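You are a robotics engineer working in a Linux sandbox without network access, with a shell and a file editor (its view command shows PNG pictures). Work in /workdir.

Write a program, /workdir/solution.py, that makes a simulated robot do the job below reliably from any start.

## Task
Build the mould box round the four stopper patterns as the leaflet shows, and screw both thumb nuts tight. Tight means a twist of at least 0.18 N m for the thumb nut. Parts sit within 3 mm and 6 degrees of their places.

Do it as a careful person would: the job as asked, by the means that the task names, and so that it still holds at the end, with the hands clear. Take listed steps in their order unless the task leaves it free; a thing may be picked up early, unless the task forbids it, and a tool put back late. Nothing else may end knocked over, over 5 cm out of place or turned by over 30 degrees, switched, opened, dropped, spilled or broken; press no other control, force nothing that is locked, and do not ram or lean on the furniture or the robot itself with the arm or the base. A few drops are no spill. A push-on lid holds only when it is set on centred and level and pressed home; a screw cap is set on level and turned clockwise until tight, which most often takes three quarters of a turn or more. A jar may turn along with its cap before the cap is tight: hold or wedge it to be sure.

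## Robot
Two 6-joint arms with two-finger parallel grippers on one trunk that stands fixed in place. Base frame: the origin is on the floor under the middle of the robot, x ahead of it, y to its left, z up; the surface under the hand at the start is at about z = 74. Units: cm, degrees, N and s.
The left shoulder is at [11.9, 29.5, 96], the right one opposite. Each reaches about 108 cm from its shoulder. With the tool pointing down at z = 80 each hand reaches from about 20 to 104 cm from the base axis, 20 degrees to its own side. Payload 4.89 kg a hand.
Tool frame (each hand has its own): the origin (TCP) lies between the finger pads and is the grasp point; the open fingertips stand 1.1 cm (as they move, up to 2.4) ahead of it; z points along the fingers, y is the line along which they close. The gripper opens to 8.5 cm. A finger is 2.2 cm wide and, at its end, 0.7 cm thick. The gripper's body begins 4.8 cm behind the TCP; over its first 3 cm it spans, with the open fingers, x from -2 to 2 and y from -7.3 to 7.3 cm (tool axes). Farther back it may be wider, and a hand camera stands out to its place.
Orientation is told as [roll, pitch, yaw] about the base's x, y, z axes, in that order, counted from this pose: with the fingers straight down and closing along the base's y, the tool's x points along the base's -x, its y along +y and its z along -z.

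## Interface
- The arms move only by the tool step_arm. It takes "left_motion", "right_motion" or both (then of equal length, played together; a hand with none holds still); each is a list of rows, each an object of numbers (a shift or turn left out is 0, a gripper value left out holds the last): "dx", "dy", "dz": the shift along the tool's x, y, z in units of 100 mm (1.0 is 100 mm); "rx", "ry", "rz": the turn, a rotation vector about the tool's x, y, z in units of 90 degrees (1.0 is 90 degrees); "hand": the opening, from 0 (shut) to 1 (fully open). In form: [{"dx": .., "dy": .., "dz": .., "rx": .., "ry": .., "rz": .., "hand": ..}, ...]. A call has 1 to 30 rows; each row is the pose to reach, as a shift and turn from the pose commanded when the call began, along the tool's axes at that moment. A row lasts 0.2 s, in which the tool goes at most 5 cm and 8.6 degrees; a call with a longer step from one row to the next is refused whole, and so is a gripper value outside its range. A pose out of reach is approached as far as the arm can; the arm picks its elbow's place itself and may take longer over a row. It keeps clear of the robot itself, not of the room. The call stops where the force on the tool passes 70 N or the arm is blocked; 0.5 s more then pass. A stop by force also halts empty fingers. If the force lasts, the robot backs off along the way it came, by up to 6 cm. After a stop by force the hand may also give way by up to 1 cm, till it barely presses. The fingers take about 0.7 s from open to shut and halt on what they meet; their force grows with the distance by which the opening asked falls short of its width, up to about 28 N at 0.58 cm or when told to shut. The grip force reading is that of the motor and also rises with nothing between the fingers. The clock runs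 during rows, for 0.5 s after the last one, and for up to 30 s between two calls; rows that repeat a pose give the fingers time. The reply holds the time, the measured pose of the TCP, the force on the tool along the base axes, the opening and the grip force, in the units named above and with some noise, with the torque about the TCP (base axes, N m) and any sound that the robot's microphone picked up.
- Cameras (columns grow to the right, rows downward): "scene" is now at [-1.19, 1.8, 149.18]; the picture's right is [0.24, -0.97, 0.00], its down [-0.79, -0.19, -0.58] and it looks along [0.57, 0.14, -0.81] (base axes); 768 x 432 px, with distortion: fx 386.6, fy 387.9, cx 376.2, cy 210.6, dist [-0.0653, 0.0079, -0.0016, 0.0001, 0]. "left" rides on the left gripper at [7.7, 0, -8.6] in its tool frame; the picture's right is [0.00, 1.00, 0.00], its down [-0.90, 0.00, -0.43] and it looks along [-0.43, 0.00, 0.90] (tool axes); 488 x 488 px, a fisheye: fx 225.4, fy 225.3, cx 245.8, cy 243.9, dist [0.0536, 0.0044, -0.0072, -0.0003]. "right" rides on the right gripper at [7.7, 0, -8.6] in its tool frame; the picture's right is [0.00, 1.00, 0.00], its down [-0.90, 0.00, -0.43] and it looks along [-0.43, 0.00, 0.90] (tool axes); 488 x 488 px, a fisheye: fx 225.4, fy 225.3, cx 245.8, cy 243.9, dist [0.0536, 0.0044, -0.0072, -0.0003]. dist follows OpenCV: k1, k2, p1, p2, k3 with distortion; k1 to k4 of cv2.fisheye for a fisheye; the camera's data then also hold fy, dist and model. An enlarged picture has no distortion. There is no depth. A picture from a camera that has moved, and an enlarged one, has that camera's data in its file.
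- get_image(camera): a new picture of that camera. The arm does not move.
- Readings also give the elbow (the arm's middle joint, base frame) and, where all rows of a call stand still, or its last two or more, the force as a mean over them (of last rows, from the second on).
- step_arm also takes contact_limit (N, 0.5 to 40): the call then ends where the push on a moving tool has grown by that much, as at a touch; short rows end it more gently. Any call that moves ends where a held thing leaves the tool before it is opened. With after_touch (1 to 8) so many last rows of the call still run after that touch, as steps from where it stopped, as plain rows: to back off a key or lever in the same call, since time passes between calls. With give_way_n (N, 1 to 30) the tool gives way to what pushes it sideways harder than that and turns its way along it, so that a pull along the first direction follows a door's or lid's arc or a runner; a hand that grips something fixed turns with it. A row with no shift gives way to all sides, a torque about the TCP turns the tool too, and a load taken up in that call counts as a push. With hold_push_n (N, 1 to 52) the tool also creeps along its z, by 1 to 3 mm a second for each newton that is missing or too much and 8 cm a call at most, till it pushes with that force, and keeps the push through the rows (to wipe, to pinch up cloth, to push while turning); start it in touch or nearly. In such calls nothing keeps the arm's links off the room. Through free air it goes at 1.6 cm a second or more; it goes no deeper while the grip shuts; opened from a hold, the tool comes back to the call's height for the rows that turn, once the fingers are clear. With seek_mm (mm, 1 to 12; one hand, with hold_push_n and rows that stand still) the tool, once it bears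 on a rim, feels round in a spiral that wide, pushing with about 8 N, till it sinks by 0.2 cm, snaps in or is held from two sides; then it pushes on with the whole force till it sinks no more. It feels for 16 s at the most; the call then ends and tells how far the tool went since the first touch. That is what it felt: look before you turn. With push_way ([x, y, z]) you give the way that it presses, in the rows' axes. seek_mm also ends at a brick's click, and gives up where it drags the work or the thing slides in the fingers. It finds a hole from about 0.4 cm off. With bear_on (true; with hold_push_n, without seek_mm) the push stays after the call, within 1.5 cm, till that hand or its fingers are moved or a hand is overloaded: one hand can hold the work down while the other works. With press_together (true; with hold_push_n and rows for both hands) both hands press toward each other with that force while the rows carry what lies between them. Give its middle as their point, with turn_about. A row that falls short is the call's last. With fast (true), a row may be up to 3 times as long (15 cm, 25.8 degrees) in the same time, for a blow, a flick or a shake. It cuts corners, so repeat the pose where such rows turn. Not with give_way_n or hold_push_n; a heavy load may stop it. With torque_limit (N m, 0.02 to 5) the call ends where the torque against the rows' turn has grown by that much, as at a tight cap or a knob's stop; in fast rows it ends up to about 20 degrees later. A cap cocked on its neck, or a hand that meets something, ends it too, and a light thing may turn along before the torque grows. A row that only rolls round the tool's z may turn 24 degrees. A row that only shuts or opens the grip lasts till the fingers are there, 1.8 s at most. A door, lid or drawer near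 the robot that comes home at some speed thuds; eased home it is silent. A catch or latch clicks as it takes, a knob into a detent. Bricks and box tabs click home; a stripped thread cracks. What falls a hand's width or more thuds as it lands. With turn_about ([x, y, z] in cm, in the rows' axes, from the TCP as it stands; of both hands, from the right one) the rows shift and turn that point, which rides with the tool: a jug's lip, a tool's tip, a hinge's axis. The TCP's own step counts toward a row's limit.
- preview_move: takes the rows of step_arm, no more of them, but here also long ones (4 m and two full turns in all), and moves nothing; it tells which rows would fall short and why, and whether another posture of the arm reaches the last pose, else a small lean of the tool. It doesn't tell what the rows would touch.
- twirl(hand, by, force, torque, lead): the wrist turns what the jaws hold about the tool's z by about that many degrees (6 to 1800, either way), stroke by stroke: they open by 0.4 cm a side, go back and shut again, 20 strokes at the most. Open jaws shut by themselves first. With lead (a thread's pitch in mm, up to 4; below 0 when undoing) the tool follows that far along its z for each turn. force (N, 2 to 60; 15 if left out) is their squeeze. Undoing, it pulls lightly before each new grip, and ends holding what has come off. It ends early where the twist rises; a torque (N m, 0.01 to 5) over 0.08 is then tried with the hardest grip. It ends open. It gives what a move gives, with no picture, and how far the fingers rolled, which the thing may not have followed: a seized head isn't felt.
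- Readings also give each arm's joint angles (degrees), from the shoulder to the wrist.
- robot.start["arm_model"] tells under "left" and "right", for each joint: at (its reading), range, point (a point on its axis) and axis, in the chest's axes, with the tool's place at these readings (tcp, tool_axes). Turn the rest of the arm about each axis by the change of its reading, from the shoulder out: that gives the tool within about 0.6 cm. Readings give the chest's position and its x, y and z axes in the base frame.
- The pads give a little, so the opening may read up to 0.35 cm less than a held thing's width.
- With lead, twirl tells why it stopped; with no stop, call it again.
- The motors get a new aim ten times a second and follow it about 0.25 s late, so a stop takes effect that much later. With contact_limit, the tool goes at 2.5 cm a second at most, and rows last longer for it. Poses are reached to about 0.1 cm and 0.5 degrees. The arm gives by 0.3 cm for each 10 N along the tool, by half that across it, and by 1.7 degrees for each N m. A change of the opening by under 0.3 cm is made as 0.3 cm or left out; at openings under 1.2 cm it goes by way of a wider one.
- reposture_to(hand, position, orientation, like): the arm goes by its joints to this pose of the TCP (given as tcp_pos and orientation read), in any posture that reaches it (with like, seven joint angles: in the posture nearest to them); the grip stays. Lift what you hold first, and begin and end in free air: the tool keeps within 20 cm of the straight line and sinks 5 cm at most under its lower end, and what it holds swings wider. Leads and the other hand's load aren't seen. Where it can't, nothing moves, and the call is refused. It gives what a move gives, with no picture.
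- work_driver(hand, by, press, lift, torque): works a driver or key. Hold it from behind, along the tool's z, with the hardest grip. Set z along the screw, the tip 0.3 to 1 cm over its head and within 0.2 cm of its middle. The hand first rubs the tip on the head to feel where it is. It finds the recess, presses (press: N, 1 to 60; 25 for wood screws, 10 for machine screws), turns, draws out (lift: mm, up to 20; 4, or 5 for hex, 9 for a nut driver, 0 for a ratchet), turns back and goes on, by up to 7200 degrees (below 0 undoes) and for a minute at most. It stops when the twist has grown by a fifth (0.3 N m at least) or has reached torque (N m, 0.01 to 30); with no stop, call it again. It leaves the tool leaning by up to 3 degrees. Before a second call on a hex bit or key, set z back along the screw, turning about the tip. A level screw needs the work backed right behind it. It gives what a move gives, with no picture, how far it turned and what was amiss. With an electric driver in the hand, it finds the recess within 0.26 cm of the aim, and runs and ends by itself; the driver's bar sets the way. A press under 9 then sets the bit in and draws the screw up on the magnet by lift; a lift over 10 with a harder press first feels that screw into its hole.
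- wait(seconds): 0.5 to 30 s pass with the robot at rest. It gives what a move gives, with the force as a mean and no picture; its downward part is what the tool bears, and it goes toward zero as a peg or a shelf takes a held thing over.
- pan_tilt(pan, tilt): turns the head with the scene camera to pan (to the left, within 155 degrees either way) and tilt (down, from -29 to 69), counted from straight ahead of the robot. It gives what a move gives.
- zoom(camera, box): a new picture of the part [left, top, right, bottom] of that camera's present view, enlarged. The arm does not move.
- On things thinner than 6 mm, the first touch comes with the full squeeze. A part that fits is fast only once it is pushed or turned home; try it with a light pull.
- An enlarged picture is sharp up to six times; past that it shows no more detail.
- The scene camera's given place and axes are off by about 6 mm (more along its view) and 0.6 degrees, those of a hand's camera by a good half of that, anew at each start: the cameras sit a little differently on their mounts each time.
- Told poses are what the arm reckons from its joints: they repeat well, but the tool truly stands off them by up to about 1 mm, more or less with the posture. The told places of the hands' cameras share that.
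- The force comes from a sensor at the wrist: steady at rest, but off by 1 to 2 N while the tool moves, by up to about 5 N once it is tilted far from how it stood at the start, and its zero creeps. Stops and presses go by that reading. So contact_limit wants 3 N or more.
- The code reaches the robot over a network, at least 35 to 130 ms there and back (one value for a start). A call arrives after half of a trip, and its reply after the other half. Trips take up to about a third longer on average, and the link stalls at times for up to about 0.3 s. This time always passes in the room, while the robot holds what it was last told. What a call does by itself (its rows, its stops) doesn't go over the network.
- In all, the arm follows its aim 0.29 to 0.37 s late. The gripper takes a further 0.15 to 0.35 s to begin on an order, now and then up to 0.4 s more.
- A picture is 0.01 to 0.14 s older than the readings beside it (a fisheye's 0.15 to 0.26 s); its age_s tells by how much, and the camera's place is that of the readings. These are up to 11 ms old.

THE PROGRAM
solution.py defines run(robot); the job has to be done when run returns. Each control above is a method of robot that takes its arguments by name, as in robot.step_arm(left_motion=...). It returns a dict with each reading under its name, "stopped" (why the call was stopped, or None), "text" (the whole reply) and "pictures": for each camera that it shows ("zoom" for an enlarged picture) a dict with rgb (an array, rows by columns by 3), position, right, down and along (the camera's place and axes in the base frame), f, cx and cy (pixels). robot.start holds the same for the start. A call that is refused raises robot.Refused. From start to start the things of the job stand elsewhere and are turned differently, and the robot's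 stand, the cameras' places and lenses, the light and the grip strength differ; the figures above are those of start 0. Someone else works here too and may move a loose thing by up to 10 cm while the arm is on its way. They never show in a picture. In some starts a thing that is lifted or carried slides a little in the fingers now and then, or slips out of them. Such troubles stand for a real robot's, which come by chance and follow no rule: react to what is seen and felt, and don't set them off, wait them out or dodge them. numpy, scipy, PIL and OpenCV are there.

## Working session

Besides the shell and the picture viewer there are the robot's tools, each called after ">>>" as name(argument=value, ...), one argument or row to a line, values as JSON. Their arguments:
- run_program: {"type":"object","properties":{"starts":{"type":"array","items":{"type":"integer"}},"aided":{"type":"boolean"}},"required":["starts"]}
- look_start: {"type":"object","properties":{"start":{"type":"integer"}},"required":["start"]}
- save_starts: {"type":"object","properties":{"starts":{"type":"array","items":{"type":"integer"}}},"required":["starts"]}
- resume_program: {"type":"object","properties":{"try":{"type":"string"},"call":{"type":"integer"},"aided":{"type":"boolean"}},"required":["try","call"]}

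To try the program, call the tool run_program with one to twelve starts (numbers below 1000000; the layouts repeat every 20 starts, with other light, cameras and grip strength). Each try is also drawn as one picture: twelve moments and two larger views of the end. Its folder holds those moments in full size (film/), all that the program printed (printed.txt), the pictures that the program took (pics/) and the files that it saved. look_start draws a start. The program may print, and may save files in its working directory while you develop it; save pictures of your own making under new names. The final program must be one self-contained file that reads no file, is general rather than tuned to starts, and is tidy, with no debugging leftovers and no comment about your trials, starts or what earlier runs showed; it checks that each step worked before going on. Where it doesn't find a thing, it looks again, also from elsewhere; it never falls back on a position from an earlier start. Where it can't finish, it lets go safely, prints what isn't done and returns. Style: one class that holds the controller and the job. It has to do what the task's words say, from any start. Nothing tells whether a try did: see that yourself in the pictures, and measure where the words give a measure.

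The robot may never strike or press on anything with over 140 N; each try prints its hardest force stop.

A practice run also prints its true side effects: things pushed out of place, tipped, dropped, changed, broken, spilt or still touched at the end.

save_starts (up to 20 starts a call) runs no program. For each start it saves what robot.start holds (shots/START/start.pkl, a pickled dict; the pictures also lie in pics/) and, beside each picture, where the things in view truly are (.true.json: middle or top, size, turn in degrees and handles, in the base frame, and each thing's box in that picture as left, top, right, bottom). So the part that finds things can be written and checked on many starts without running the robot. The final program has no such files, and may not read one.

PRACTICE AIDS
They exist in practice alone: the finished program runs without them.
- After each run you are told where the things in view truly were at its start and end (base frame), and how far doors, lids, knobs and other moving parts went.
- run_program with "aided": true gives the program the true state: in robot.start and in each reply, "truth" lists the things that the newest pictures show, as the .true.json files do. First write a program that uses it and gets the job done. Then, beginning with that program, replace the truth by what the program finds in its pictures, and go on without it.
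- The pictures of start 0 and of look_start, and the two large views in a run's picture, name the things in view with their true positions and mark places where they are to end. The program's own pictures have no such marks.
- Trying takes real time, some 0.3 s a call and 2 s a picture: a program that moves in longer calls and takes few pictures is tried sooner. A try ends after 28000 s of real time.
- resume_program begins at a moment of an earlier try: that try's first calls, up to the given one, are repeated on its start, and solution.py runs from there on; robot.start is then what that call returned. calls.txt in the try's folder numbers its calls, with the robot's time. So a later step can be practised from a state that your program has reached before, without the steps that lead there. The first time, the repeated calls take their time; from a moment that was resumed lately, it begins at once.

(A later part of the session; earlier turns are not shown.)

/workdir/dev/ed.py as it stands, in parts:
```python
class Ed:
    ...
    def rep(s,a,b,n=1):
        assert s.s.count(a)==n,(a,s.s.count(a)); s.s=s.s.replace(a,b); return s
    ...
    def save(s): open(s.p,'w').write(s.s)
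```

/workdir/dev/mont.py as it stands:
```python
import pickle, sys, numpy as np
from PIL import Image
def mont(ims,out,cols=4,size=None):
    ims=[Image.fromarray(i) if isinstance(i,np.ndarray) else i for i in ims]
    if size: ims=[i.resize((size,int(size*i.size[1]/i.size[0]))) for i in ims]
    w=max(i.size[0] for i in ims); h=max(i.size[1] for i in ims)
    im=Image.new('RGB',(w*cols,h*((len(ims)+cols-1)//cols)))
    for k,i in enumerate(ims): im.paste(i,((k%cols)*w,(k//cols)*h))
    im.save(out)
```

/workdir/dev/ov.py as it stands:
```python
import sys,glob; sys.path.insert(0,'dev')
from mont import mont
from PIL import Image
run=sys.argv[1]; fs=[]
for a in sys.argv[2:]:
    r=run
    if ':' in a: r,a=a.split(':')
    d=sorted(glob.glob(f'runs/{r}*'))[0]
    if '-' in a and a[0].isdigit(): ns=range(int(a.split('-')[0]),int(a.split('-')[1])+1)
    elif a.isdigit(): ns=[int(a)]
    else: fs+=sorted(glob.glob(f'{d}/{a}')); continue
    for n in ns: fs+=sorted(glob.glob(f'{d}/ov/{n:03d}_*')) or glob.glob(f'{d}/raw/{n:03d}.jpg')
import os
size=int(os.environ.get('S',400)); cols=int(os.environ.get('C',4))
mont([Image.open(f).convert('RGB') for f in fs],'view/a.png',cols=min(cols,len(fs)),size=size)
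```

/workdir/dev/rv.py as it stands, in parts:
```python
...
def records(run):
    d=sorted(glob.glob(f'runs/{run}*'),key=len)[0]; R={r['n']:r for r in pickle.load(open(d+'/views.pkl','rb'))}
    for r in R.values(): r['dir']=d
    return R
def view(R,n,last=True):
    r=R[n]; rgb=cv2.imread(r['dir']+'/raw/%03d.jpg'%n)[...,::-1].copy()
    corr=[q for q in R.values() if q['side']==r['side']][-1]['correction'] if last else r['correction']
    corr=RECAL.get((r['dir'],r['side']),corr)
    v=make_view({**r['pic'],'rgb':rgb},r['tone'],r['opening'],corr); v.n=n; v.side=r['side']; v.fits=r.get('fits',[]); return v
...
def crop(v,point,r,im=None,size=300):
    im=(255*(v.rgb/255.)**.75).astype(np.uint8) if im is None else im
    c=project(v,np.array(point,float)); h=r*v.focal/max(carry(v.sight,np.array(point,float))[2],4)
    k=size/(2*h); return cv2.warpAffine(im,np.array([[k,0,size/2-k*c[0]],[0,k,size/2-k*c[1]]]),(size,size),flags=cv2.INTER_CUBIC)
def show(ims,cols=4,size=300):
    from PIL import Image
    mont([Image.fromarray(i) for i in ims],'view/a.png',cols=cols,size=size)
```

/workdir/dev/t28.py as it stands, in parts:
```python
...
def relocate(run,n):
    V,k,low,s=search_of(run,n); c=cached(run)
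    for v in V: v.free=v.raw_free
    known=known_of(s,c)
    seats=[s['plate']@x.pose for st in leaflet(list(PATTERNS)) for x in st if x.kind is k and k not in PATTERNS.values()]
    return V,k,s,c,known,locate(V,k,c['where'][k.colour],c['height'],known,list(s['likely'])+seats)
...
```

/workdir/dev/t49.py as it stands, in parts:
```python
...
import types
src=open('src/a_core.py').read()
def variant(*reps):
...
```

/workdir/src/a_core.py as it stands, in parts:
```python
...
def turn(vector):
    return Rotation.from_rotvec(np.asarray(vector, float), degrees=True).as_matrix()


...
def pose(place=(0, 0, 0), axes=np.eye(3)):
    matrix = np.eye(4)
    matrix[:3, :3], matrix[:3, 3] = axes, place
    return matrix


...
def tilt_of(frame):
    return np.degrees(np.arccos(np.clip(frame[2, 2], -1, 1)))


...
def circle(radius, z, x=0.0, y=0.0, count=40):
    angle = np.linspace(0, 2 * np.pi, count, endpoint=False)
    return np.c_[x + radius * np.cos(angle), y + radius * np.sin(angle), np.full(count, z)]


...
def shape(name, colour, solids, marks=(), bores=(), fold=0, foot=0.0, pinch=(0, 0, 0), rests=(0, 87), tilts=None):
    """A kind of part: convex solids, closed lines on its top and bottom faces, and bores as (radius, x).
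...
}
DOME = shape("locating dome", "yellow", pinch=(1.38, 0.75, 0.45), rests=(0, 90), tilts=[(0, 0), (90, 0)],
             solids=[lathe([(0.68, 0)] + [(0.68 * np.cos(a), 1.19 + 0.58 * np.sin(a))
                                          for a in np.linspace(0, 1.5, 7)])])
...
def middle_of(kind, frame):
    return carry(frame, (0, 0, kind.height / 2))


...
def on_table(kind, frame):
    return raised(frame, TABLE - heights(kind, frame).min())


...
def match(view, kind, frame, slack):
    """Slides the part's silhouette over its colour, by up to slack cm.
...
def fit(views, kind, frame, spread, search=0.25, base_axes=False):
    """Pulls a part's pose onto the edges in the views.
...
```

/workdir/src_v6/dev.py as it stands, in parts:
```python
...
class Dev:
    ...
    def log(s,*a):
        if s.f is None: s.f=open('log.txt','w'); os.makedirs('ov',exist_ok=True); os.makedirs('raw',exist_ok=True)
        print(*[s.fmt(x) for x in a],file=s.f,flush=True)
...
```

View /workdir/runs/019_start2002/film.png

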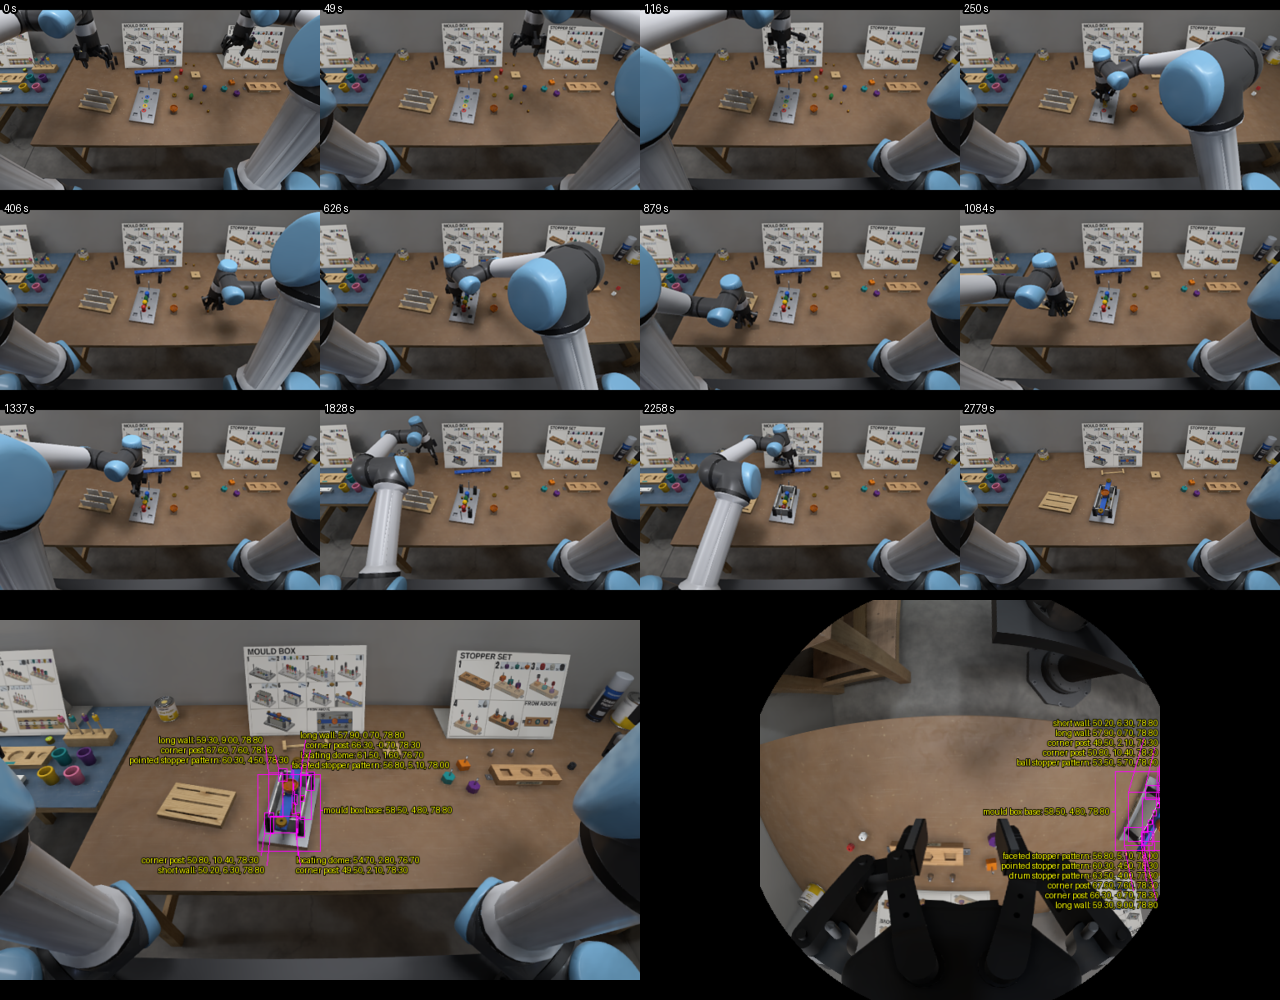

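```bash
cd /workdir && grep -vE "^   \. |rest " runs/019_start2002/log.txt | awk '/dome slipped/{n++} n==1' | cut -c1-170 | head -120
```

```text
TROUBLE LookupError('the locating dome slipped out of the fingers')
located locating dome [116, 117, 118, 119] [60.72,-19.82,75.58] tilt 2.31 yaw 1.76 scores 0.90 0.14 0.07
located locating dome [120, 121, 122, 123] [60.73,-19.81,75.39] tilt 0.00 yaw 11.61 scores 0.97
===== locating dome [3.4,-2.72]
plan locating dome right [60.73,-19.81,75.39] pitch -0.00 slant 0 edge False steps 0 room 3.33 cost 0.65 direct True
  fit part #124 locating dome [60.74,-19.84,74.5] yaw 11.61 d [-0.,-0.03,-0.] [-0.,-0.,-0.] q 0.87 sup 1.00
  fit part #125 locating dome [60.73,-19.84,74.5] yaw 11.61 d [-0.,0.,-0.] [0.,-0.,-0.] q 0.81 sup 0.81
  fit held #126 locating dome [60.74,-19.88,74.49] yaw 11.62 d [-0.05,0.,-0.] [-0.02,-0.01,-0.] q 0.00 sup 0.91
  fit held #126 locating dome [60.79,-19.88,74.43] yaw 11.63 d [0.05,-0.01,-0.06] [-0.3,-1.2,-0.] q 0.00 sup 0.97
  fit plate #127 base plate [58.61,4.84,74.] yaw 170.50 d [0.,0.02,-0.03] [-0.,0.,-0.] q 0.00 sup 0.97
  fit held #128 locating dome [55.74,8.26,86.] yaw 80.33 d [0.03,-0.,-0.02] [-0.1,-0.89,0.] q 0.00 sup 0.97
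  fit plate #129 base plate [58.62,4.87,74.01] yaw 170.52 d [-0.,-0.03,0.01] [0.,-0.,0.01] q 0.00 sup 0.95
  fit held #130 locating dome [55.72,8.26,77.25] yaw 80.34 d [0.04,-0.,-0.01] [-0.04,-0.95,0.] q 0.00 sup 0.92
touch: left 1.29 of 0.70
sought: left 1.11
pressed: left 1.09 off [-0.14,0.49,-1.09]
  fit plate #131 base plate [58.62,4.86,73.99] yaw 170.51 d [0.,0.01,-0.02] [-0.,0.,-0.01] q 0.00 sup 0.96
  fit held #132 locating dome [55.81,8.22,85.85] yaw 80.23 d [0.05,0.02,0.02] [0.49,-1.24,0.] q 0.00 sup 0.83
SLIDE [0.05,0.02,0.02,0.49,-1.24,0.] 0.48 0.83
  fit plate #133 base plate [58.62,4.89,74.02] yaw 170.51 d [0.,-0.03,0.04] [0.,-0.,-0.] q 0.00 sup 0.96
  fit held #134 locating dome [55.73,8.21,77.17] yaw 80.73 d [0.02,-0.,-0.03] [0.21,-0.69,-0.] q 0.00 sup 0.89
touch: left 1.25 of 0.70
sought: left 1.00
pressed: left 0.95 off [0.43,-0.1,-0.94]
  fit plate #135 base plate [58.61,4.87,73.97] yaw 170.51 d [0.01,0.03,-0.05] [-0.,0.,0.] q 0.00 sup 0.97
  fit held #136 locating dome [55.63,8.16,85.81] yaw 80.41 d [-0.04,0.03,-0.05] [0.01,1.,-0.] q 0.00 sup 0.59
  fit plate #137 base plate [58.63,4.85,73.99] yaw 170.50 d [-0.03,0.01,0.02] [0.,-0.,-0.02] q 0.00 sup 0.95
  fit held #138 locating dome [55.67,8.16,77.08] yaw 80.41 d [-0.04,0.03,-0.05] [0.25,0.86,-0.] q 0.00 sup 0.39
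  fit held #138 locating dome [55.68,7.99,77.23] yaw 80.38 d [-0.2,-0.01,0.1] [-0.08,4.86,0.] q 0.00 sup 0.86
SLIDE [-0.2,-0.01,0.1,-0.08,4.86,0.] 0.42 0.86
touch: left 1.29 of 0.70
sought: left 0.49
pressed: left 0.47 off [-0.73,-0.62,-0.42]
  fit plate #139 base plate [58.63,4.84,73.99] yaw 170.49 d [-0.,0.01,-0.] [-0.,0.,-0.] q 0.00 sup 0.95
  fit held #140 locating dome [55.73,8.17,85.97] yaw 80.63 d [-0.01,0.,0.03] [-0.05,0.32,0.] q 0.00 sup 0.89
  fit plate #141 base plate [58.6,4.84,74.02] yaw 170.53 d [0.03,0.,0.03] [0.,-0.,0.04] q 0.00 sup 0.89
  fit held #142 locating dome [55.71,8.12,77.25] yaw 80.64 d [-0.02,0.,0.02] [-0.03,0.39,0.] q 0.00 sup 0.81
touch: left 1.27 of 0.70
sought: left 0.43
pressed: left 0.43 off [-0.75,0.38,-0.39]
TROUBLE RuntimeError('the locating dome did not go home')
  fit held #143 locating dome [59.15,-21.17,85.59] yaw -0.10 d [0.01,-0.,0.22] [-0.17,-0.19,0.] q 0.00 sup 0.92
SLIDE [0.01,-0.,0.22,-0.17,-0.19,0.] 0.04 0.92
===== locating dome [3.4,-2.72]
plan locating dome right [58.99,-21.,74.88] pitch -0.00 slant 0 edge False steps 0 room 2.85 cost 0.66 direct True
  fit part #144 locating dome [59.37,-21.02,74.] yaw -0.00 d [0.38,-0.02,0.] [0.,0.,-0.] q 0.90 sup 0.98
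  fit part #145 locating dome [59.45,-20.97,74.] yaw 0.00 d [0.07,0.05,0.] [-0.,0.,0.] q 0.82 sup 0.74
  fit held #146 locating dome [59.46,-21.02,73.99] yaw 14.93 d [-0.01,-0.03,0.] [0.01,0.01,-0.] q 0.00 sup 0.67
  fit held #146 locating dome [59.38,-21.01,74.08] yaw 14.93 d [-0.07,0.03,0.09] [-0.05,1.73,-0.] q 0.00 sup 0.95
  fit plate #147 base plate [58.61,4.85,73.98] yaw 170.51 d [-0.01,-0.,-0.04] [-0.,0.,-0.03] q 0.00 sup 0.95
  fit held #148 locating dome [55.57,8.08,86.06] yaw 80.60 d [0.01,-0.01,0.] [-0.01,-0.12,0.] q 0.00 sup 0.82
  fit plate #149 base plate [58.6,4.87,74.01] yaw 170.51 d [0.02,-0.02,0.03] [-0.,-0.,-0.] q 0.00 sup 0.94
  fit held #150 locating dome [55.66,8.06,77.34] yaw 80.57 d [0.,-0.01,0.01] [-0.11,-0.01,0.] q 0.00 sup 0.90
touch: left 0.77 of 0.70
sought: left -0.04
pressed: left -0.05 off [0.54,0.35,0.05]
  fit seated #151 locating dome [55.66,8.11,75.66] yaw -99.49 d [0.01,-0.03,-0.15] [0.05,-0.27,0.] q 0.00 sup 0.41
  fit plate #152 base plate [58.62,4.86,73.98] yaw 170.49 d [-0.02,0.02,-0.03] [-0.,0.,-0.01] q 0.00 sup 0.93
  fit seated #153 locating dome [55.71,8.07,76.02] yaw -99.51 d [0.03,0.01,0.24] [0.07,-0.07,-0.] q 0.00 sup 0.31
  fit plate #154 base plate [58.6,4.87,74.] yaw 170.49 d [0.02,-0.01,0.02] [0.,0.,-0.] q 0.00 sup 0.96
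  fit seated #155 locating dome [55.75,8.15,75.91] yaw -99.51 d [-0.04,0.05,0.11] [-0.27,0.14,0.] q 0.00 sup 0.24
located locating dome [156, 157, 158, 159] [55.31,7.46,76.51] tilt 7.28 yaw -99.56 scores 0.68 0.05
located locating dome [160, 161, 162, 163] [55.16,7.34,77.23] tilt 2.58 yaw -101.98 scores 0.97
===== locating dome [3.4,-2.72]
plan locating dome left [55.16,7.34,77.23] pitch 0 slant 0 edge False steps 0 room 0.13 cost 13.92 direct False ROUGH w 1.38 open 1.93 shift 0 base 7.44 z [-0.02,0.,-1.] 
  fit part #164 locating dome [55.22,7.52,76.36] yaw -101.98 d [-0.16,0.04,-0.] [0.,-0.,0.] q 0.60 sup 0.76
  fit part #165 locating dome [55.24,7.57,76.36] yaw -101.98 d [-0.05,0.01,-0.] [0.,-0.,-0.] q 0.58 sup 0.63
  fit held #166 locating dome [55.34,7.49,76.32] yaw -101.88 d [0.09,0.07,-0.05] [-0.35,-0.62,0.] q 0.00 sup 0.46
  fit held #166 locating dome [55.38,7.54,76.35] yaw -101.88 d [0.03,0.1,-0.02] [0.53,-0.83,-0.] q 0.00 sup 0.38
  fit held #167 locating dome [44.03,24.05,85.47] yaw 59.73 d [0.04,-0.07,-0.04] [0.25,-1.03,-0.] q 0.00 sup 0.70
SLIDE [0.04,-0.07,-0.04,0.25,-1.03,-0.] 0.33 0.70
===== locating dome [3.4,-2.72]
plan locating dome left [44.03,24.,74.88] pitch -0.00 slant 0 edge False steps 0 room 2.32 cost 0.15 direct True
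  fit part #168 locating dome [44.22,24.06,74.] yaw 60.00 d [0.15,-0.14,0.] [0.,0.,0.] q 0.89 sup 0.89
  fit part #169 locating dome [44.31,24.08,74.] yaw 60.00 d [0.06,-0.06,0.] [0.,0.,-0.] q 0.78 sup 0.85
  fit held #170 locating dome [44.35,24.13,74.] yaw 0.12 d [0.05,0.01,0.] [-0.01,0.01,-0.] q 0.00 sup 0.60
  fit held #170 locating dome [44.3,24.12,74.05] yaw 0.12 d [-0.05,-0.01,0.05] [0.01,1.03,-0.] q 0.00 sup 0.73
  fit plate #171 base plate [58.69,5.01,74.03] yaw 170.66 d [-0.06,-0.15,0.03] [0.,0.,0.16] q 0.00 sup 1.00
  fit held #172 locating dome [55.7,8.15,86.08] yaw -99.30 d [-0.,-0.,0.03] [-0.03,-0.06,-0.] q 0.00 sup 0.91
  fit plate #173 base plate [58.67,5.02,74.03] yaw 170.63 d [0.01,-0.01,0.] [-0.,-0.,-0.03] q 0.00 sup 0.99
  fit held #174 locating dome [55.71,8.33,77.34] yaw -99.80 d [-0.01,-0.,0.02] [-0.23,0.06,0.] q 0.00 sup 0.78
touch: left 0.75 of 0.70
sought: left -0.01
pressed: left -0.01 off [0.46,-0.34,0.01]
  fit seated #175 locating dome [55.73,8.27,75.72] yaw -99.37 d [-0.01,-0.03,-0.11] [-0.06,0.2,0.] q 0.00 sup 0.31
  fit plate #176 base plate [58.69,5.01,74.01] yaw 170.68 d [-0.02,0.01,-0.02] [0.,0.,0.05] q 0.00 sup 0.97
  fit seated #177 locating dome [55.85,8.17,75.67] yaw -99.32 d [0.06,0.08,-0.14] [-0.2,0.19,0.] q 0.00 sup 0.36
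  fit plate #178 base plate [58.7,5.03,74.03] yaw 170.66 d [0.,-0.03,0.02] [0.,-0.,-0.02] q 0.00 sup 0.94
  fit seated #179 locating dome [55.84,8.15,75.65] yaw -99.34 d [0.11,0.08,-0.17] [-0.01,0.03,0.] q 0.00 sup 0.33
located locating dome [180, 181, 182, 183] [55.53,9.13,77.26] tilt 0.00 yaw -99.68 scores 0.92 0.05
located locating dome [184, 185, 186, 187] [55.51,9.13,77.25] tilt 0.00 yaw -22.59 scores 0.95 0.05
===== locating dome [3.4,-2.72]
plan locating dome left [55.51,9.13,77.25] pitch 0.00 slant 0 edge False steps 0 room 0.45 cost 7.70 direct True
  fit part #188 locating dome [55.53,9.18,76.37] yaw -22.59 d [-0.,0.05,-0.] [-0.,0.,-0.] q 0.60 sup 0.91
  fit part #189 locating dome [55.53,9.24,76.37] yaw -22.59 d [-0.03,0.05,-0.] [-0.,0.,-0.] q 0.64 sup 0.76
  fit held #190 locating dome [55.52,9.19,76.37] yaw -82.53 d [0.07,-0.02,-0.] [0.01,-0.,-0.] q 0.00 sup 0.55
  fit held #190 locating dome [55.53,9.12,76.28] yaw -82.53 d [0.06,0.,-0.09] [-0.21,-1.47,-0.] q 0.00 sup 0.55
  fit plate #191 base plate [58.69,4.98,74.02] yaw 170.66 d [0.,0.05,-0.01] [-0.,0.,0.] q 0.00 sup 0.98
  fit held #192 locating dome [55.73,8.15,85.89] yaw -99.42 d [0.06,0.01,-0.08] [-0.43,-1.5,0.] q 0.00 sup 0.89
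SLIDE [0.06,0.01,-0.08,-0.43,-1.5,0.] 0.58 0.89
  fit plate #193 base plate [58.69,5.03,74.02] yaw 170.65 d [0.,-0.05,0.01] [-0.,-0.,-0.01] q 0.00 sup 0.97
  fit held #194 locating dome [55.74,8.17,77.18] yaw -99.46 d [0.02,-0.,-0.04] [0.01,-0.49,-0.] q 0.00 sup 0.86
touch: left 1.27 of 0.70
sought: left 1.16
pressed: left 1.12 off [-0.47,-0.19,-1.14]
  fit plate #195 base plate [58.7,5.03,74.] yaw 170.66 d [-0.01,-0.,-0.02] [0.,0.,0.01] q 0.00 sup 0.98
  fit held #196 locating dome [55.74,8.19,85.78] yaw -99.60 d [0.04,0.,-0.03] [-0.13,-1.05,0.] q 0.00 sup 0.95
  fit plate #197 base plate [58.68,5.02,74.01] yaw 170.65 d [0.01,0.02,0.01] [-0.,-0.,-0.02] q 0.00 sup 0.98
  fit held #198 locating dome [55.74,8.22,77.12] yaw -99.59 d [0.05,-0.,-0.03] [0.13,-1.21,0.] q 0.00 sup 0.95
touch: left 1.26 of 0.70
sought: left 0.44
pressed: left 0.44 off [0.9,-0.11,-0.42]
  fit plate #199 base plate [58.68,5.01,74.01] yaw 170.66 d [0.,0.01,0.] [0.,0.,0.01] q 0.00 sup 0.96
  fit held #200 locating dome [55.74,8.19,85.81] yaw -99.56 d [0.04,0.01,-0.02] [0.06,-0.91,-0.] q 0.00 sup 0.93
  fit plate #201 base plate [58.68,5.,74.02] yaw 170.65 d [-0.,0.,0.01] [-0.,-0.,-0.01] q 0.00 sup 0.97
  fit held #202 locating dome [55.78,8.12,77.18] yaw -99.58 d [0.03,0.01,-0.02] [0.2,-0.84,-0.] q 0.00 sup 0.93
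touch: left 1.21 of 0.70
sought: left 0.44
pressed: left 0.44 off [0.78,-0.45,-0.42]
  fit plate #203 base plate [58.7,5.02,73.98] yaw 170.66 d [-0.01,-0.02,-0.03] [0.,0.,0.01] q 0.00 sup 0.99
```

```bash
cd /workdir && S=300 C=5 python dev/ov.py 019_start2002 120-126 128 130 144-146 150 151 153 160-163 165
```

```text
(no output)
```

View /workdir/view/a.png

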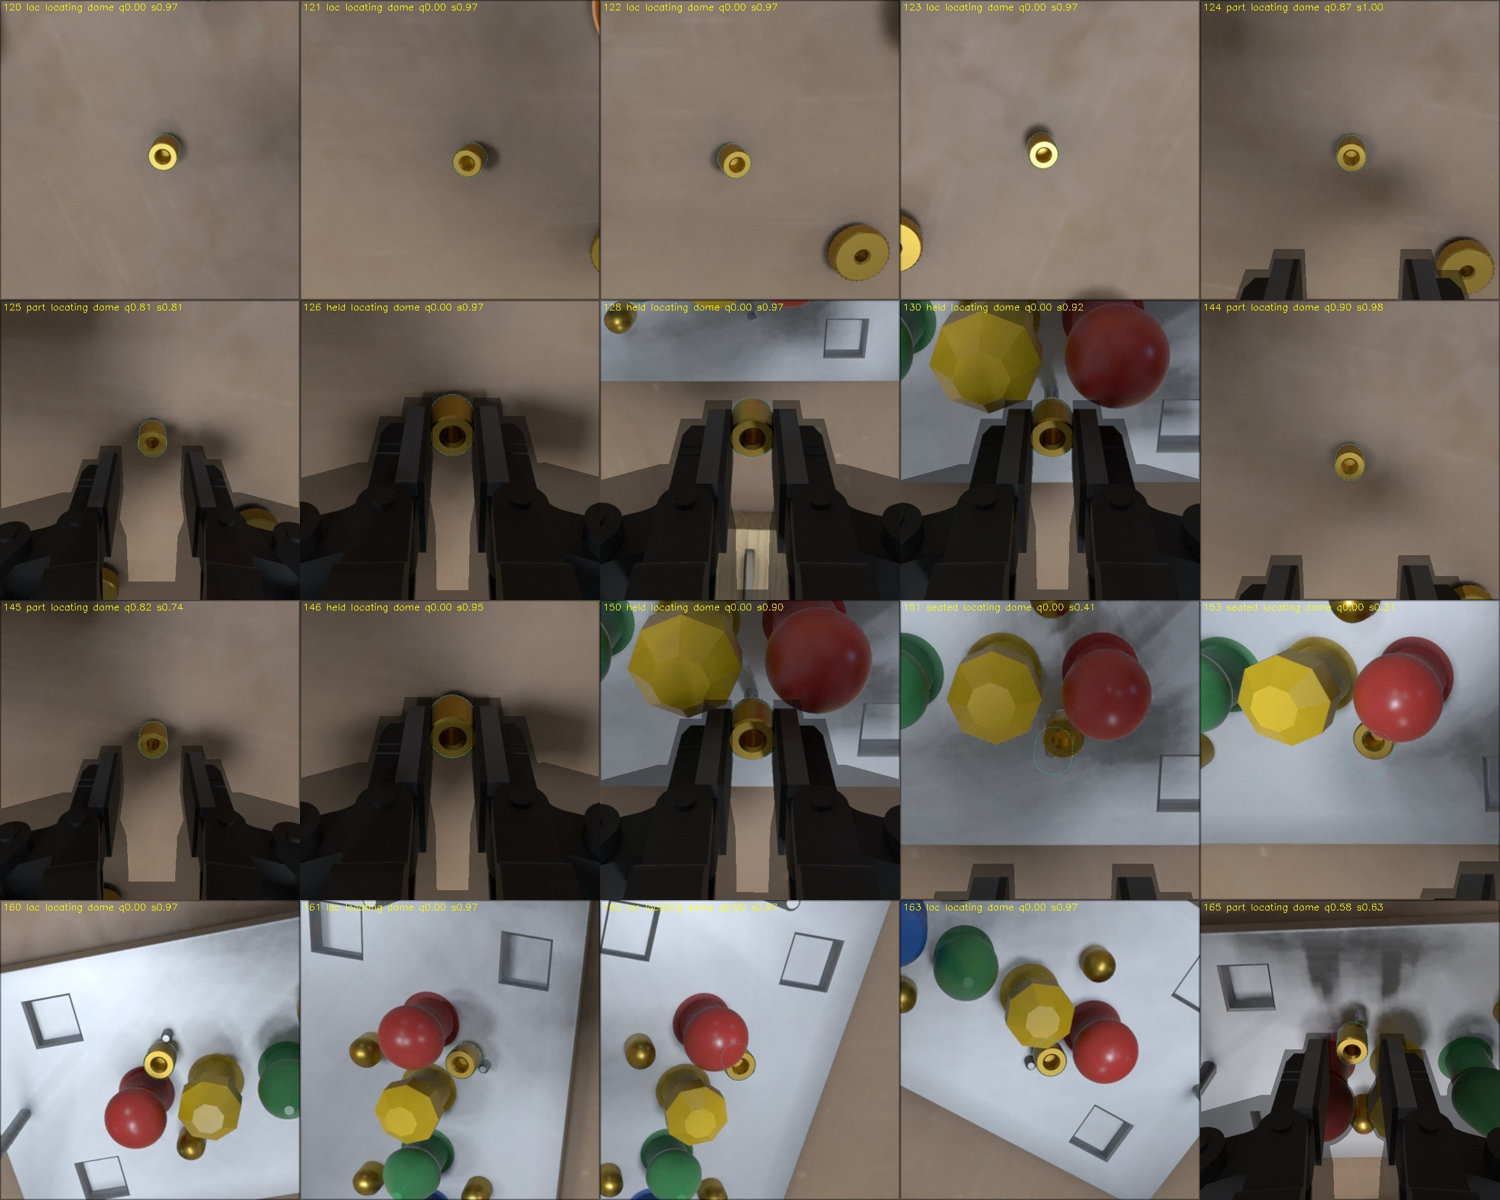

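```bash
cd /workdir && cat dev/t30.py; cat dev/t44.py | head -40; grep -c "located locating dome" runs/01[2-9]*/log.txt | grep -v ":0"; cat > dev/t51.py <<'EOF'
import sys; sys.path[:0]=['dev']
from rv import *
R=records('019_start2002'); V=[view(R,n) for n in range(120,124)]
T=on_table(DOME,pose((60.73,-19.81,75),turn((180,0,0))))
ims=[]
for r in (.28,.32,.36,.40,.44):
    K=SimpleNamespace(**{**vars(DOME),'marks':[circle(r,0),circle(.68,0)]})
    F,s=fit(V,K,T,(.3,.3,.3,0,0,0),base_axes=True); print(r,F[:3,3],s)
for v in V+[view(R,n) for n in range(160,164)]: ims.append(crop(v,F[:3,3] if v.n<150 else (55.2,7.4,77.3),1.5))
show(ims)
EOF
python dev/t51.py
```

```text
from t28 import *
ims=[]
for a in sys.argv[1:]:
    run,n,*p=a.split(':'); run='013_start'+run if '_' not in run else run; n=int(n)
    a_core.dev.verbose=bool(os.environ.get('V')); V,k,s,c,known,F=relocate(run,n)
    print(a,[(round(f.score,2),middle_of(k,f.pose)) for f in F[:2]])
    p=eval(p[0]) if p else middle_of(k,F[0].pose)
    for v in nearest_views(V,p):
        im=(255*(v.rgb/255.)**.75*(.6+.4*v.free[...,None])).astype(np.uint8)
        if F: draw(v,k,F[0].pose,im)
        r=max(5,k.size+3); cc=crop(v,p,r,im); m=crop(v,p,r,colour_score(v,k.colour)*v.free)>.5
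        cc[(m^ndimage.binary_erosion(m))]=(255,0,255); ims.append(cc)
show(ims,4,260)
import re,glob,collections
rows=collections.defaultdict(list)
for p in sorted(glob.glob('runs/01[3467]_*/log.txt')):
    L=open(p).read().split('\n'); prev=None
    loc=[i for i,l in enumerate(L) if l.startswith('located')]
    for i in loc:
        l=L[i]
        m=re.match(r'located (.+?) \[([\d, ]+)\] (\[.*?\]) tilt ([\d.]+) .* scores ([\d.]+)',l)
        if not m: continue
        nxt=[x for x in L[i+1:i+400] if x.startswith(('located','=====','TROUBLE'))][:1]
        if not nxt or not nxt[0].startswith('====='): continue
        # outcome
        out='?'
        for x in L[i+1:]:
            if x.startswith('TROUBLE'): out=x.split('(')[1][5:40]; break
            if 'fit held' in x: out='ok'; break
            if x.startswith('located'): out='drag?'; break
        rows['wall' if 'wall' in m[1] else 'bar' if 'bar' in m[1] else 'other'].append((float(m[5]),out,p[5:-8],m[2].split()[-1],m[1],m[3]))
for k,v in rows.items():
    v.sort(); print(k,len(v),'median',v[len(v)//2][0])
    for r in v:
        if r[0]<(.86 if k=='wall' else .78): print('  ',*r)
runs/012_start2/log.txt:5
runs/012_start4/log.txt:2
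runs/013_start1/log.txt:5
runs/013_start12/log.txt:4
runs/013_start13/log.txt:12
runs/013_start14/log.txt:2
runs/013_start18/log.txt:6
runs/013_start3/log.txt:2
runs/013_start6/log.txt:2
runs/014_start0/log.txt:6
runs/014_start1/log.txt:2
runs/014_start10/log.txt:2
runs/014_start15/log.txt:2
runs/014_start16/log.txt:2
runs/014_start17/log.txt:2
runs/014_start2/log.txt:2
runs/014_start3/log.txt:6
runs/014_start4/log.txt:4
runs/014_start5/log.txt:4
runs/014_start7/log.txt:10
runs/016_start40/log.txt:6
runs/016_start44/log.txt:28
runs/016_start47/log.txt:2
runs/016_start50/log.txt:8
runs/016_start52/log.txt:2
runs/016_start54/log.txt:2
runs/016_start56/log.txt:15
runs/016_start57/log.txt:2
runs/016_start59/log.txt:2
runs/019_start2002/log.txt:12
0.28 [ 60.73 -19.81  75.75] 0.8430851063829787
0.32 [ 60.73 -19.8   75.76] 0.8385416666666666
0.36 [ 60.73 -19.81  75.77] 0.8620747640783372
0.4 [ 60.73 -19.81  75.78] 0.8775
0.44 [ 60.73 -19.81  75.76] 0.7720588235294118
```

View /workdir/view/a.png

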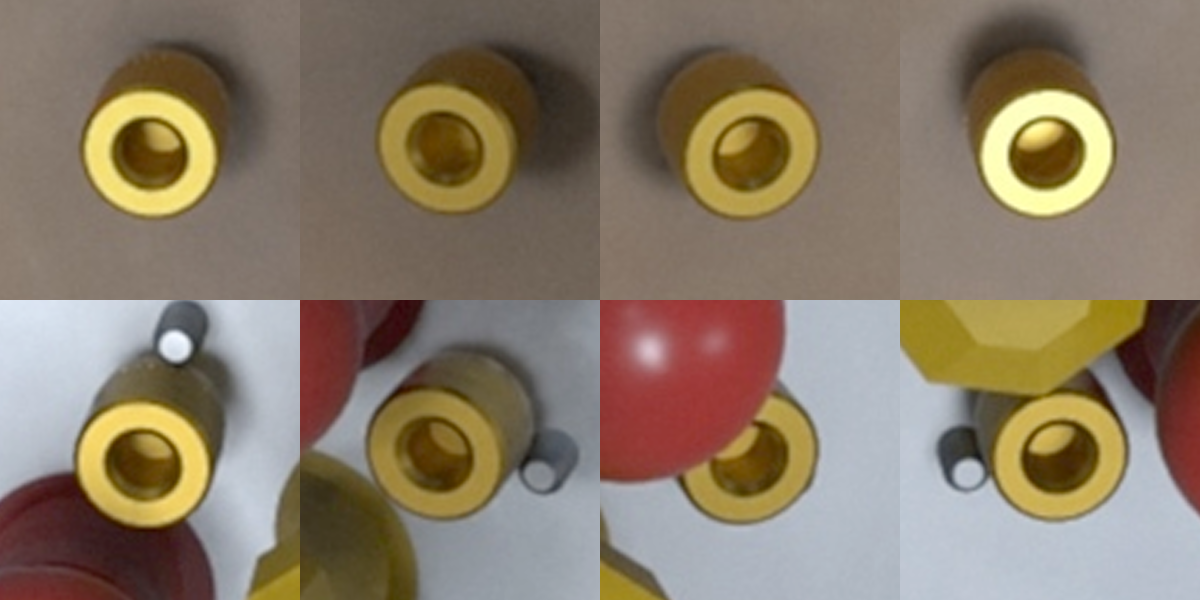

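```bash
cd /workdir && cat dev/t28.py | head -30; python - <<'EOF'
import sys; sys.path[:0]=['dev']
from ed import Ed
e=Ed('src/a_core.py')
e.rep('''DOME = shape("locating dome", "yellow", pinch=(1.38, 0.75, 0.45), rests=(0, 90), tilts=[(0, 0), (90, 0)],
             solids''','''DOME = shape("locating dome", "yellow", pinch=(1.38, 0.75, 0.45), rests=(0, 90, 180),
             tilts=[(0, 0), (90, 0), (180, 0)], marks=[circle(0.375, 0)],
             solids''').save()
EOF
cat > dev/t52.py <<'EOF'
from t28 import *
import re
orig=a_core.rate
for p in sorted(glob.glob('runs/01[3469]_*/log.txt'))[int(sys.argv[1])::2]:
    run=p.split('/')[1]
    for l in open(p):
        m=re.match(r'located locating dome \[([\d, ]+)\] (\[.*?\]) tilt ([\d.]+) .* scores ([\d.]+)',l)
        if not m or len(eval(m[1]))>4: continue
        n=eval(m[1])[-1]; seen=[]
        def rate(*a,**k):
            f=orig(*a,**k); seen.append(f); return f
        a_core.rate=rate
        try: V,k,s,c,known,F=relocate(run,n)
        except Exception as e: print(run,n,'ERR',e); continue
        mid=np.array(eval(m[2])); near=[f for f in seen if np.linalg.norm(middle_of(k,f.pose)-mid)<1]
        best=[max([f.score for f in near if a<=tilt_of(f.pose)<b],default=0) for a,b in ((0,30),(30,150),(150,181))]
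        print(run,n,'was z%.2f t%s s%s'%(mid[2],m[3],m[4]),'now',('z%.2f t%.0f'%(middle_of(k,F[0].pose)[2],tilt_of(F[0].pose)) if F else None),np.array(best),flush=True)
EOF
(timeout 560 python dev/t52.py 0 > /tmp/a0.txt 2>&1 & timeout 560 python dev/t52.py 1 > /tmp/a1.txt 2>&1; wait); sort /tmp/a0.txt /tmp/a1.txt | sed 's/_start/_/' | cut -c1-100
```

```text
from rv import *
import re
def survey_known(run):
    R,V,plate=survey_of(run)
    rack,walls=find_rack(V,placed(PLATE,plate))
    wanted=Counter({k.name:1 for k in LOOSE_KINDS}); wanted.update({NUT.name:1,POST.name:3,DOME.name:3})
    parts=walls+find_parts(V,wanted,placed(PLATE,plate)+solids_of(rack))
    known=[s for p in parts for s in placed(p.kind,p.pose)]+placed(STUDS,plate)+placed(PLATE,plate)+solids_of(rack)
    return dict(plate=plate,rack=solids_of(rack),parts=[(p.kind.name,p.pose) for p in parts],height=(h:=carve(V,known)),where=search_cells(V,known,h))
def known_of(s,c):
    out=[]; S=s['built']+s['loose']; i=0; allk=[k for k in KINDS.values() if k is not PLATE]+[STUDS]
    while i<len(S):
        for k in allk:
            n=len(k.solids)
            if [len(x) for x in S[i:i+n]]!=[len(x) for x in k.solids]: continue
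            A=k.corners; B=np.vstack(S[i:i+n]); R_,e_=Rotation.align_vectors(B-B.mean(0),A-A.mean(0))
            if e_<.3: out.append((k,pose(B.mean(0)-R_.apply(A.mean(0)),R_.as_matrix()))); i+=n; break
        else: raise Exception('unknown solid')
    A=RACK.corners; B=c['rack'][0]; R_,e_=Rotation.align_vectors(B-B.mean(0),A-A.mean(0))
    return out+[(PLATE,s['plate']),(RACK,pose(B.mean(0)-R_.apply(A.mean(0)),R_.as_matrix()))]
def relocate(run,n):
    V,k,low,s=search_of(run,n); c=cached(run)
    for v in V: v.free=v.raw_free
    known=known_of(s,c)
    seats=[s['plate']@x.pose for st in leaflet(list(PATTERNS)) for x in st if x.kind is k and k not in PATTERNS.values()]
    return V,k,s,c,known,locate(V,k,c['where'][k.colour],c['height'],known,list(s['likely'])+seats)
def cached(run):
    f=f'dev/cache_{run}.pkl'
    if not os.path.exists(f): pickle.dump(survey_known(run),open(f,'wb'))
    return pickle.load(open(f,'rb'))
014_0 107 was z74.88 t0.00 s1.02 now z74.88 t0 [0.96 0.7  0.68]
014_0 111 was z74.88 t0.00 s1.05 now z74.89 t0 [1.02 0.75 0.73]
014_0 126 was z74.88 t0.00 s0.88 now z74.88 t0 [0.88 0.67 0.71]
014_0 130 was z74.88 t0.00 s1.04 now z74.88 t0 [1.02 0.71 0.74]
014_0 80 was z74.88 t0.00 s1.00 now z74.88 t0 [0.96 0.62 0.71]
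014_0 84 was z74.90 t0.00 s1.04 now z74.90 t0 [1.02 0.75 0.71]
014_1 90 was z76.63 t0.00 s0.73 now z76.67 t0 [0.72 0.43 0.  ]
014_1 94 was z76.70 t0.00 s0.98 now z76.70 t0 [0.98 0.62 0.84]
014_10 119 was z74.89 t0.00 s1.05 now z74.89 t0 [1.05 0.91 0.9 ]
014_10 123 was z74.89 t0.00 s1.05 now z74.89 t0 [1.05 0.81 0.81]
014_15 110 was z74.89 t0.00 s1.01 now z74.89 t0 [1.   0.66 0.73]
014_15 114 was z74.95 t0.00 s1.04 now z74.95 t0 [1.03 0.7  0.69]
014_16 121 was z74.89 t0.00 s0.94 now z74.89 t0 [0.91 0.59 0.71]
014_16 125 was z74.90 t0.00 s1.04 now z74.90 t0 [1.03 0.56 0.62]
014_17 124 was z76.49 t94.90 s0.81 now z76.50 t91 [0.68 0.75 0.55]
014_17 128 was z76.56 t91.04 s0.92 now z76.55 t90 [0.71 0.88 0.71]
014_2 106 was z74.88 t0.00 s1.00 now z74.88 t0 [0.99 0.64 0.72]
014_2 110 was z74.91 t0.00 s1.04 now z74.91 t0 [1.05 0.7  0.71]
014_3 125 was z74.71 t88.42 s0.80 now z74.71 t89 [0.64 0.77 0.57]
014_3 129 was z74.71 t87.18 s0.84 now z74.75 t84 [0.77 0.79 0.7 ]
014_3 144 was z74.74 t85.93 s0.87 now z74.69 t89 [0.74 0.79 0.57]
014_3 148 was z74.73 t87.74 s0.84 now z74.76 t85 [0.77 0.84 0.74]
014_3 180 was z74.71 t87.77 s0.89 now z74.88 t0 [0.85 0.84 0.67]
014_3 184 was z74.73 t95.40 s0.90 now z74.74 t95 [0.7 0.9 0.7]
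014_4 102 was z76.73 t0.00 s0.90 now z76.74 t0 [0.88 0.62 0.71]
014_4 106 was z76.74 t0.00 s1.02 now z76.74 t0 [1.02 0.68 0.8 ]
014_4 129 was z74.89 t0.00 s1.05 now z74.89 t0 [1.04 0.76 0.81]
014_4 133 was z74.92 t0.00 s1.05 now z74.90 t0 [1.02 0.82 0.65]
014_5 129 was z74.70 t88.15 s0.93 now z74.68 t90 [0.76 0.89 0.78]
014_5 133 was z74.70 t90.81 s0.96 now z74.70 t91 [0.73 0.94 0.75]
014_5 151 was z74.71 t88.18 s0.97 now z74.70 t89 [0.78 0.92 0.7 ]
014_5 155 was z74.75 t90.20 s0.94 now z74.76 t88 [0.81 0.93 0.74]
014_7 106 was z74.69 t91.03 s0.71 now z74.70 t94 [0.59 0.8  0.59]
014_7 110 was z74.71 t91.10 s0.99 now z74.72 t92 [0.8  0.98 0.76]
014_7 124 was z74.69 t91.53 s0.95 now z74.69 t90 [0.65 0.94 0.68]
014_7 128 was z74.71 t90.64 s0.99 now z74.71 t91 [0.62 0.98 0.69]
014_7 134 was z74.69 t91.41 s0.75 now z74.69 t92 [0.7  0.79 0.68]
014_7 138 was z74.70 t92.01 s0.99 now z74.72 t93 [0.73 0.98 0.78]
014_7 144 was z74.68 t90.38 s0.95 now z74.69 t91 [0.64 0.92 0.63]
014_7 148 was z74.72 t91.11 s0.99 now z74.71 t91 [0.72 0.97 0.73]
014_7 87 was z74.89 t0.00 s0.95 now z74.89 t0 [0.93 0.67 0.6 ]
014_7 91 was z74.88 t0.00 s1.04 now z74.88 t0 [1.02 0.68 0.62]
016_40 117 was z76.73 t0.00 s0.90 now z76.74 t0 [0.87 0.52 0.64]
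016_40 121 was z76.74 t0.00 s0.91 now z76.75 t0 [0.91 0.56 0.59]
016_40 128 was z74.88 t0.00 s1.03 now z74.91 t2 [0.97 0.72 0.7 ]
016_40 132 was z74.89 t0.00 s0.97 now z74.89 t0 [0.92 0.68 0.71]
016_40 147 was z74.69 t89.15 s0.93 now z74.69 t92 [0.71 0.89 0.74]
016_40 151 was z74.72 t90.71 s0.99 now z74.71 t90 [0.74 0.92 0.71]
016_44 121 was z74.88 t0.00 s1.02 now z74.88 t0 [1.02 0.81 0.8 ]
016_44 125 was z74.87 t0.00 s1.05 now z74.87 t0 [1.03 0.81 0.66]
016_44 132 was z74.69 t92.00 s0.58 now z74.88 t179 [0.53 0.51 0.69]
016_44 136 was z74.69 t94.46 s0.98 now z74.69 t93 [0.65 0.94 0.64]
016_44 141 was z74.70 t94.50 s0.70 now z74.69 t89 [0.69 0.7  0.57]
016_44 145 was z74.70 t97.82 s0.96 now z74.70 t98 [0.68 0.93 0.59]
016_44 150 was z74.69 t89.48 s0.76 now z74.93 t4 [0.66 0.64 0.58]
016_44 154 was z74.68 t92.02 s0.97 now z74.68 t93 [0.6  0.96 0.58]
016_44 160 was z74.68 t90.57 s0.70 now z74.88 t180 [0.58 0.7  0.73]
016_44 164 was z74.72 t95.16 s1.00 now z74.73 t99 [0.72 0.96 0.69]
016_44 220 was z75.76 t67.14 s0.91 now z75.85 t0 [0.4  0.35 0.35]
016_47 113 was z74.89 t0.00 s1.05 now z74.89 t0 [1.05 0.82 0.82]
016_47 117 was z74.93 t0.00 s1.05 now z74.92 t0 [1.03 0.86 0.7 ]
016_50 138 was z76.75 t1.92 s0.88 now z76.76 t0 [0.85 0.53 0.71]
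016_50 142 was z76.82 t0.00 s1.02 now z76.82 t0 [1.   0.65 0.8 ]
016_50 150 was z75.49 t0.00 s0.99 now z74.89 t180 [0.82 0.75 0.89]
016_50 154 was z75.51 t0.00 s1.00 now z75.50 t0 [0.96 0.72 0.91]
016_50 176 was z76.59 t91.41 s0.96 now z76.59 t91 [0.82 0.94 0.77]
016_50 180 was z76.56 t90.33 s0.92 now z76.56 t91 [0.   0.92 0.73]
016_50 187 was z74.69 t88.96 s0.97 now z74.69 t89 [0.81 0.94 0.68]
016_50 191 was z74.71 t91.58 s0.99 now z74.71 t92 [0.74 0.91 0.76]
016_52 87 was z74.69 t89.36 s0.99 now z74.69 t91 [0.79 0.96 0.82]
016_52 91 was z74.72 t87.98 s1.00 now z74.71 t90 [0.83 0.97 0.75]
016_54 95 was z74.69 t91.27 s0.83 now z74.68 t90 [0.59 0.78 0.6 ]
016_54 99 was z74.70 t92.33 s0.97 now z74.72 t95 [0.73 0.93 0.64]
016_57 123 was z74.89 t0.00 s0.91 now z74.89 t0 [0.9  0.58 0.69]
016_57 127 was z74.90 t0.00 s1.05 now z74.90 t0 [1.03 0.73 0.66]
016_59 125 was z76.63 t0.00 s0.87 now z76.65 t0 [0.78 0.43 0.56]
016_59 129 was z76.69 t0.00 s1.00 now z76.69 t0 [0.99 0.57 0.62]
019_2002 119 was z75.58 t2.31 s0.90 now z75.57 t0 [0.87 0.57 0.8 ]
019_2002 123 was z75.39 t0.00 s0.97 now z74.89 t180 [0.89 0.69 0.99]
019_2002 159 was z76.51 t7.28 s0.68 now z76.28 t180 [0.6  0.48 0.8 ]
019_2002 163 was z77.23 t2.58 s0.97 now z76.72 t180 [0.92 0.69 1.  ]
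019_2002 183 was z77.26 t0.00 s0.92 now z76.75 t180 [0.8  0.6  0.89]
019_2002 187 was z77.25 t0.00 s0.95 now z76.72 t180 [0.9  0.59 0.96]
019_2002 223 was z77.23 t0.00 s0.93 now z77.26 t0 [0.9  0.59 0.82]
019_2002 227 was z77.24 t0.00 s0.95 now z76.73 t180 [0.91 0.5  0.98]
019_2002 263 was z77.27 t0.00 s0.92 now z77.30 t0 [0.88 0.55 0.83]
019_2002 267 was z77.25 t0.00 s0.94 now z76.71 t180 [0.91 0.57 0.97]
019_2002 296 was z74.70 t88.83 s0.96 now z74.68 t91 [0.75 0.89 0.76]
019_2002 300 was z74.67 t92.47 s1.00 now z74.68 t95 [0.69 0.96 0.75]
```

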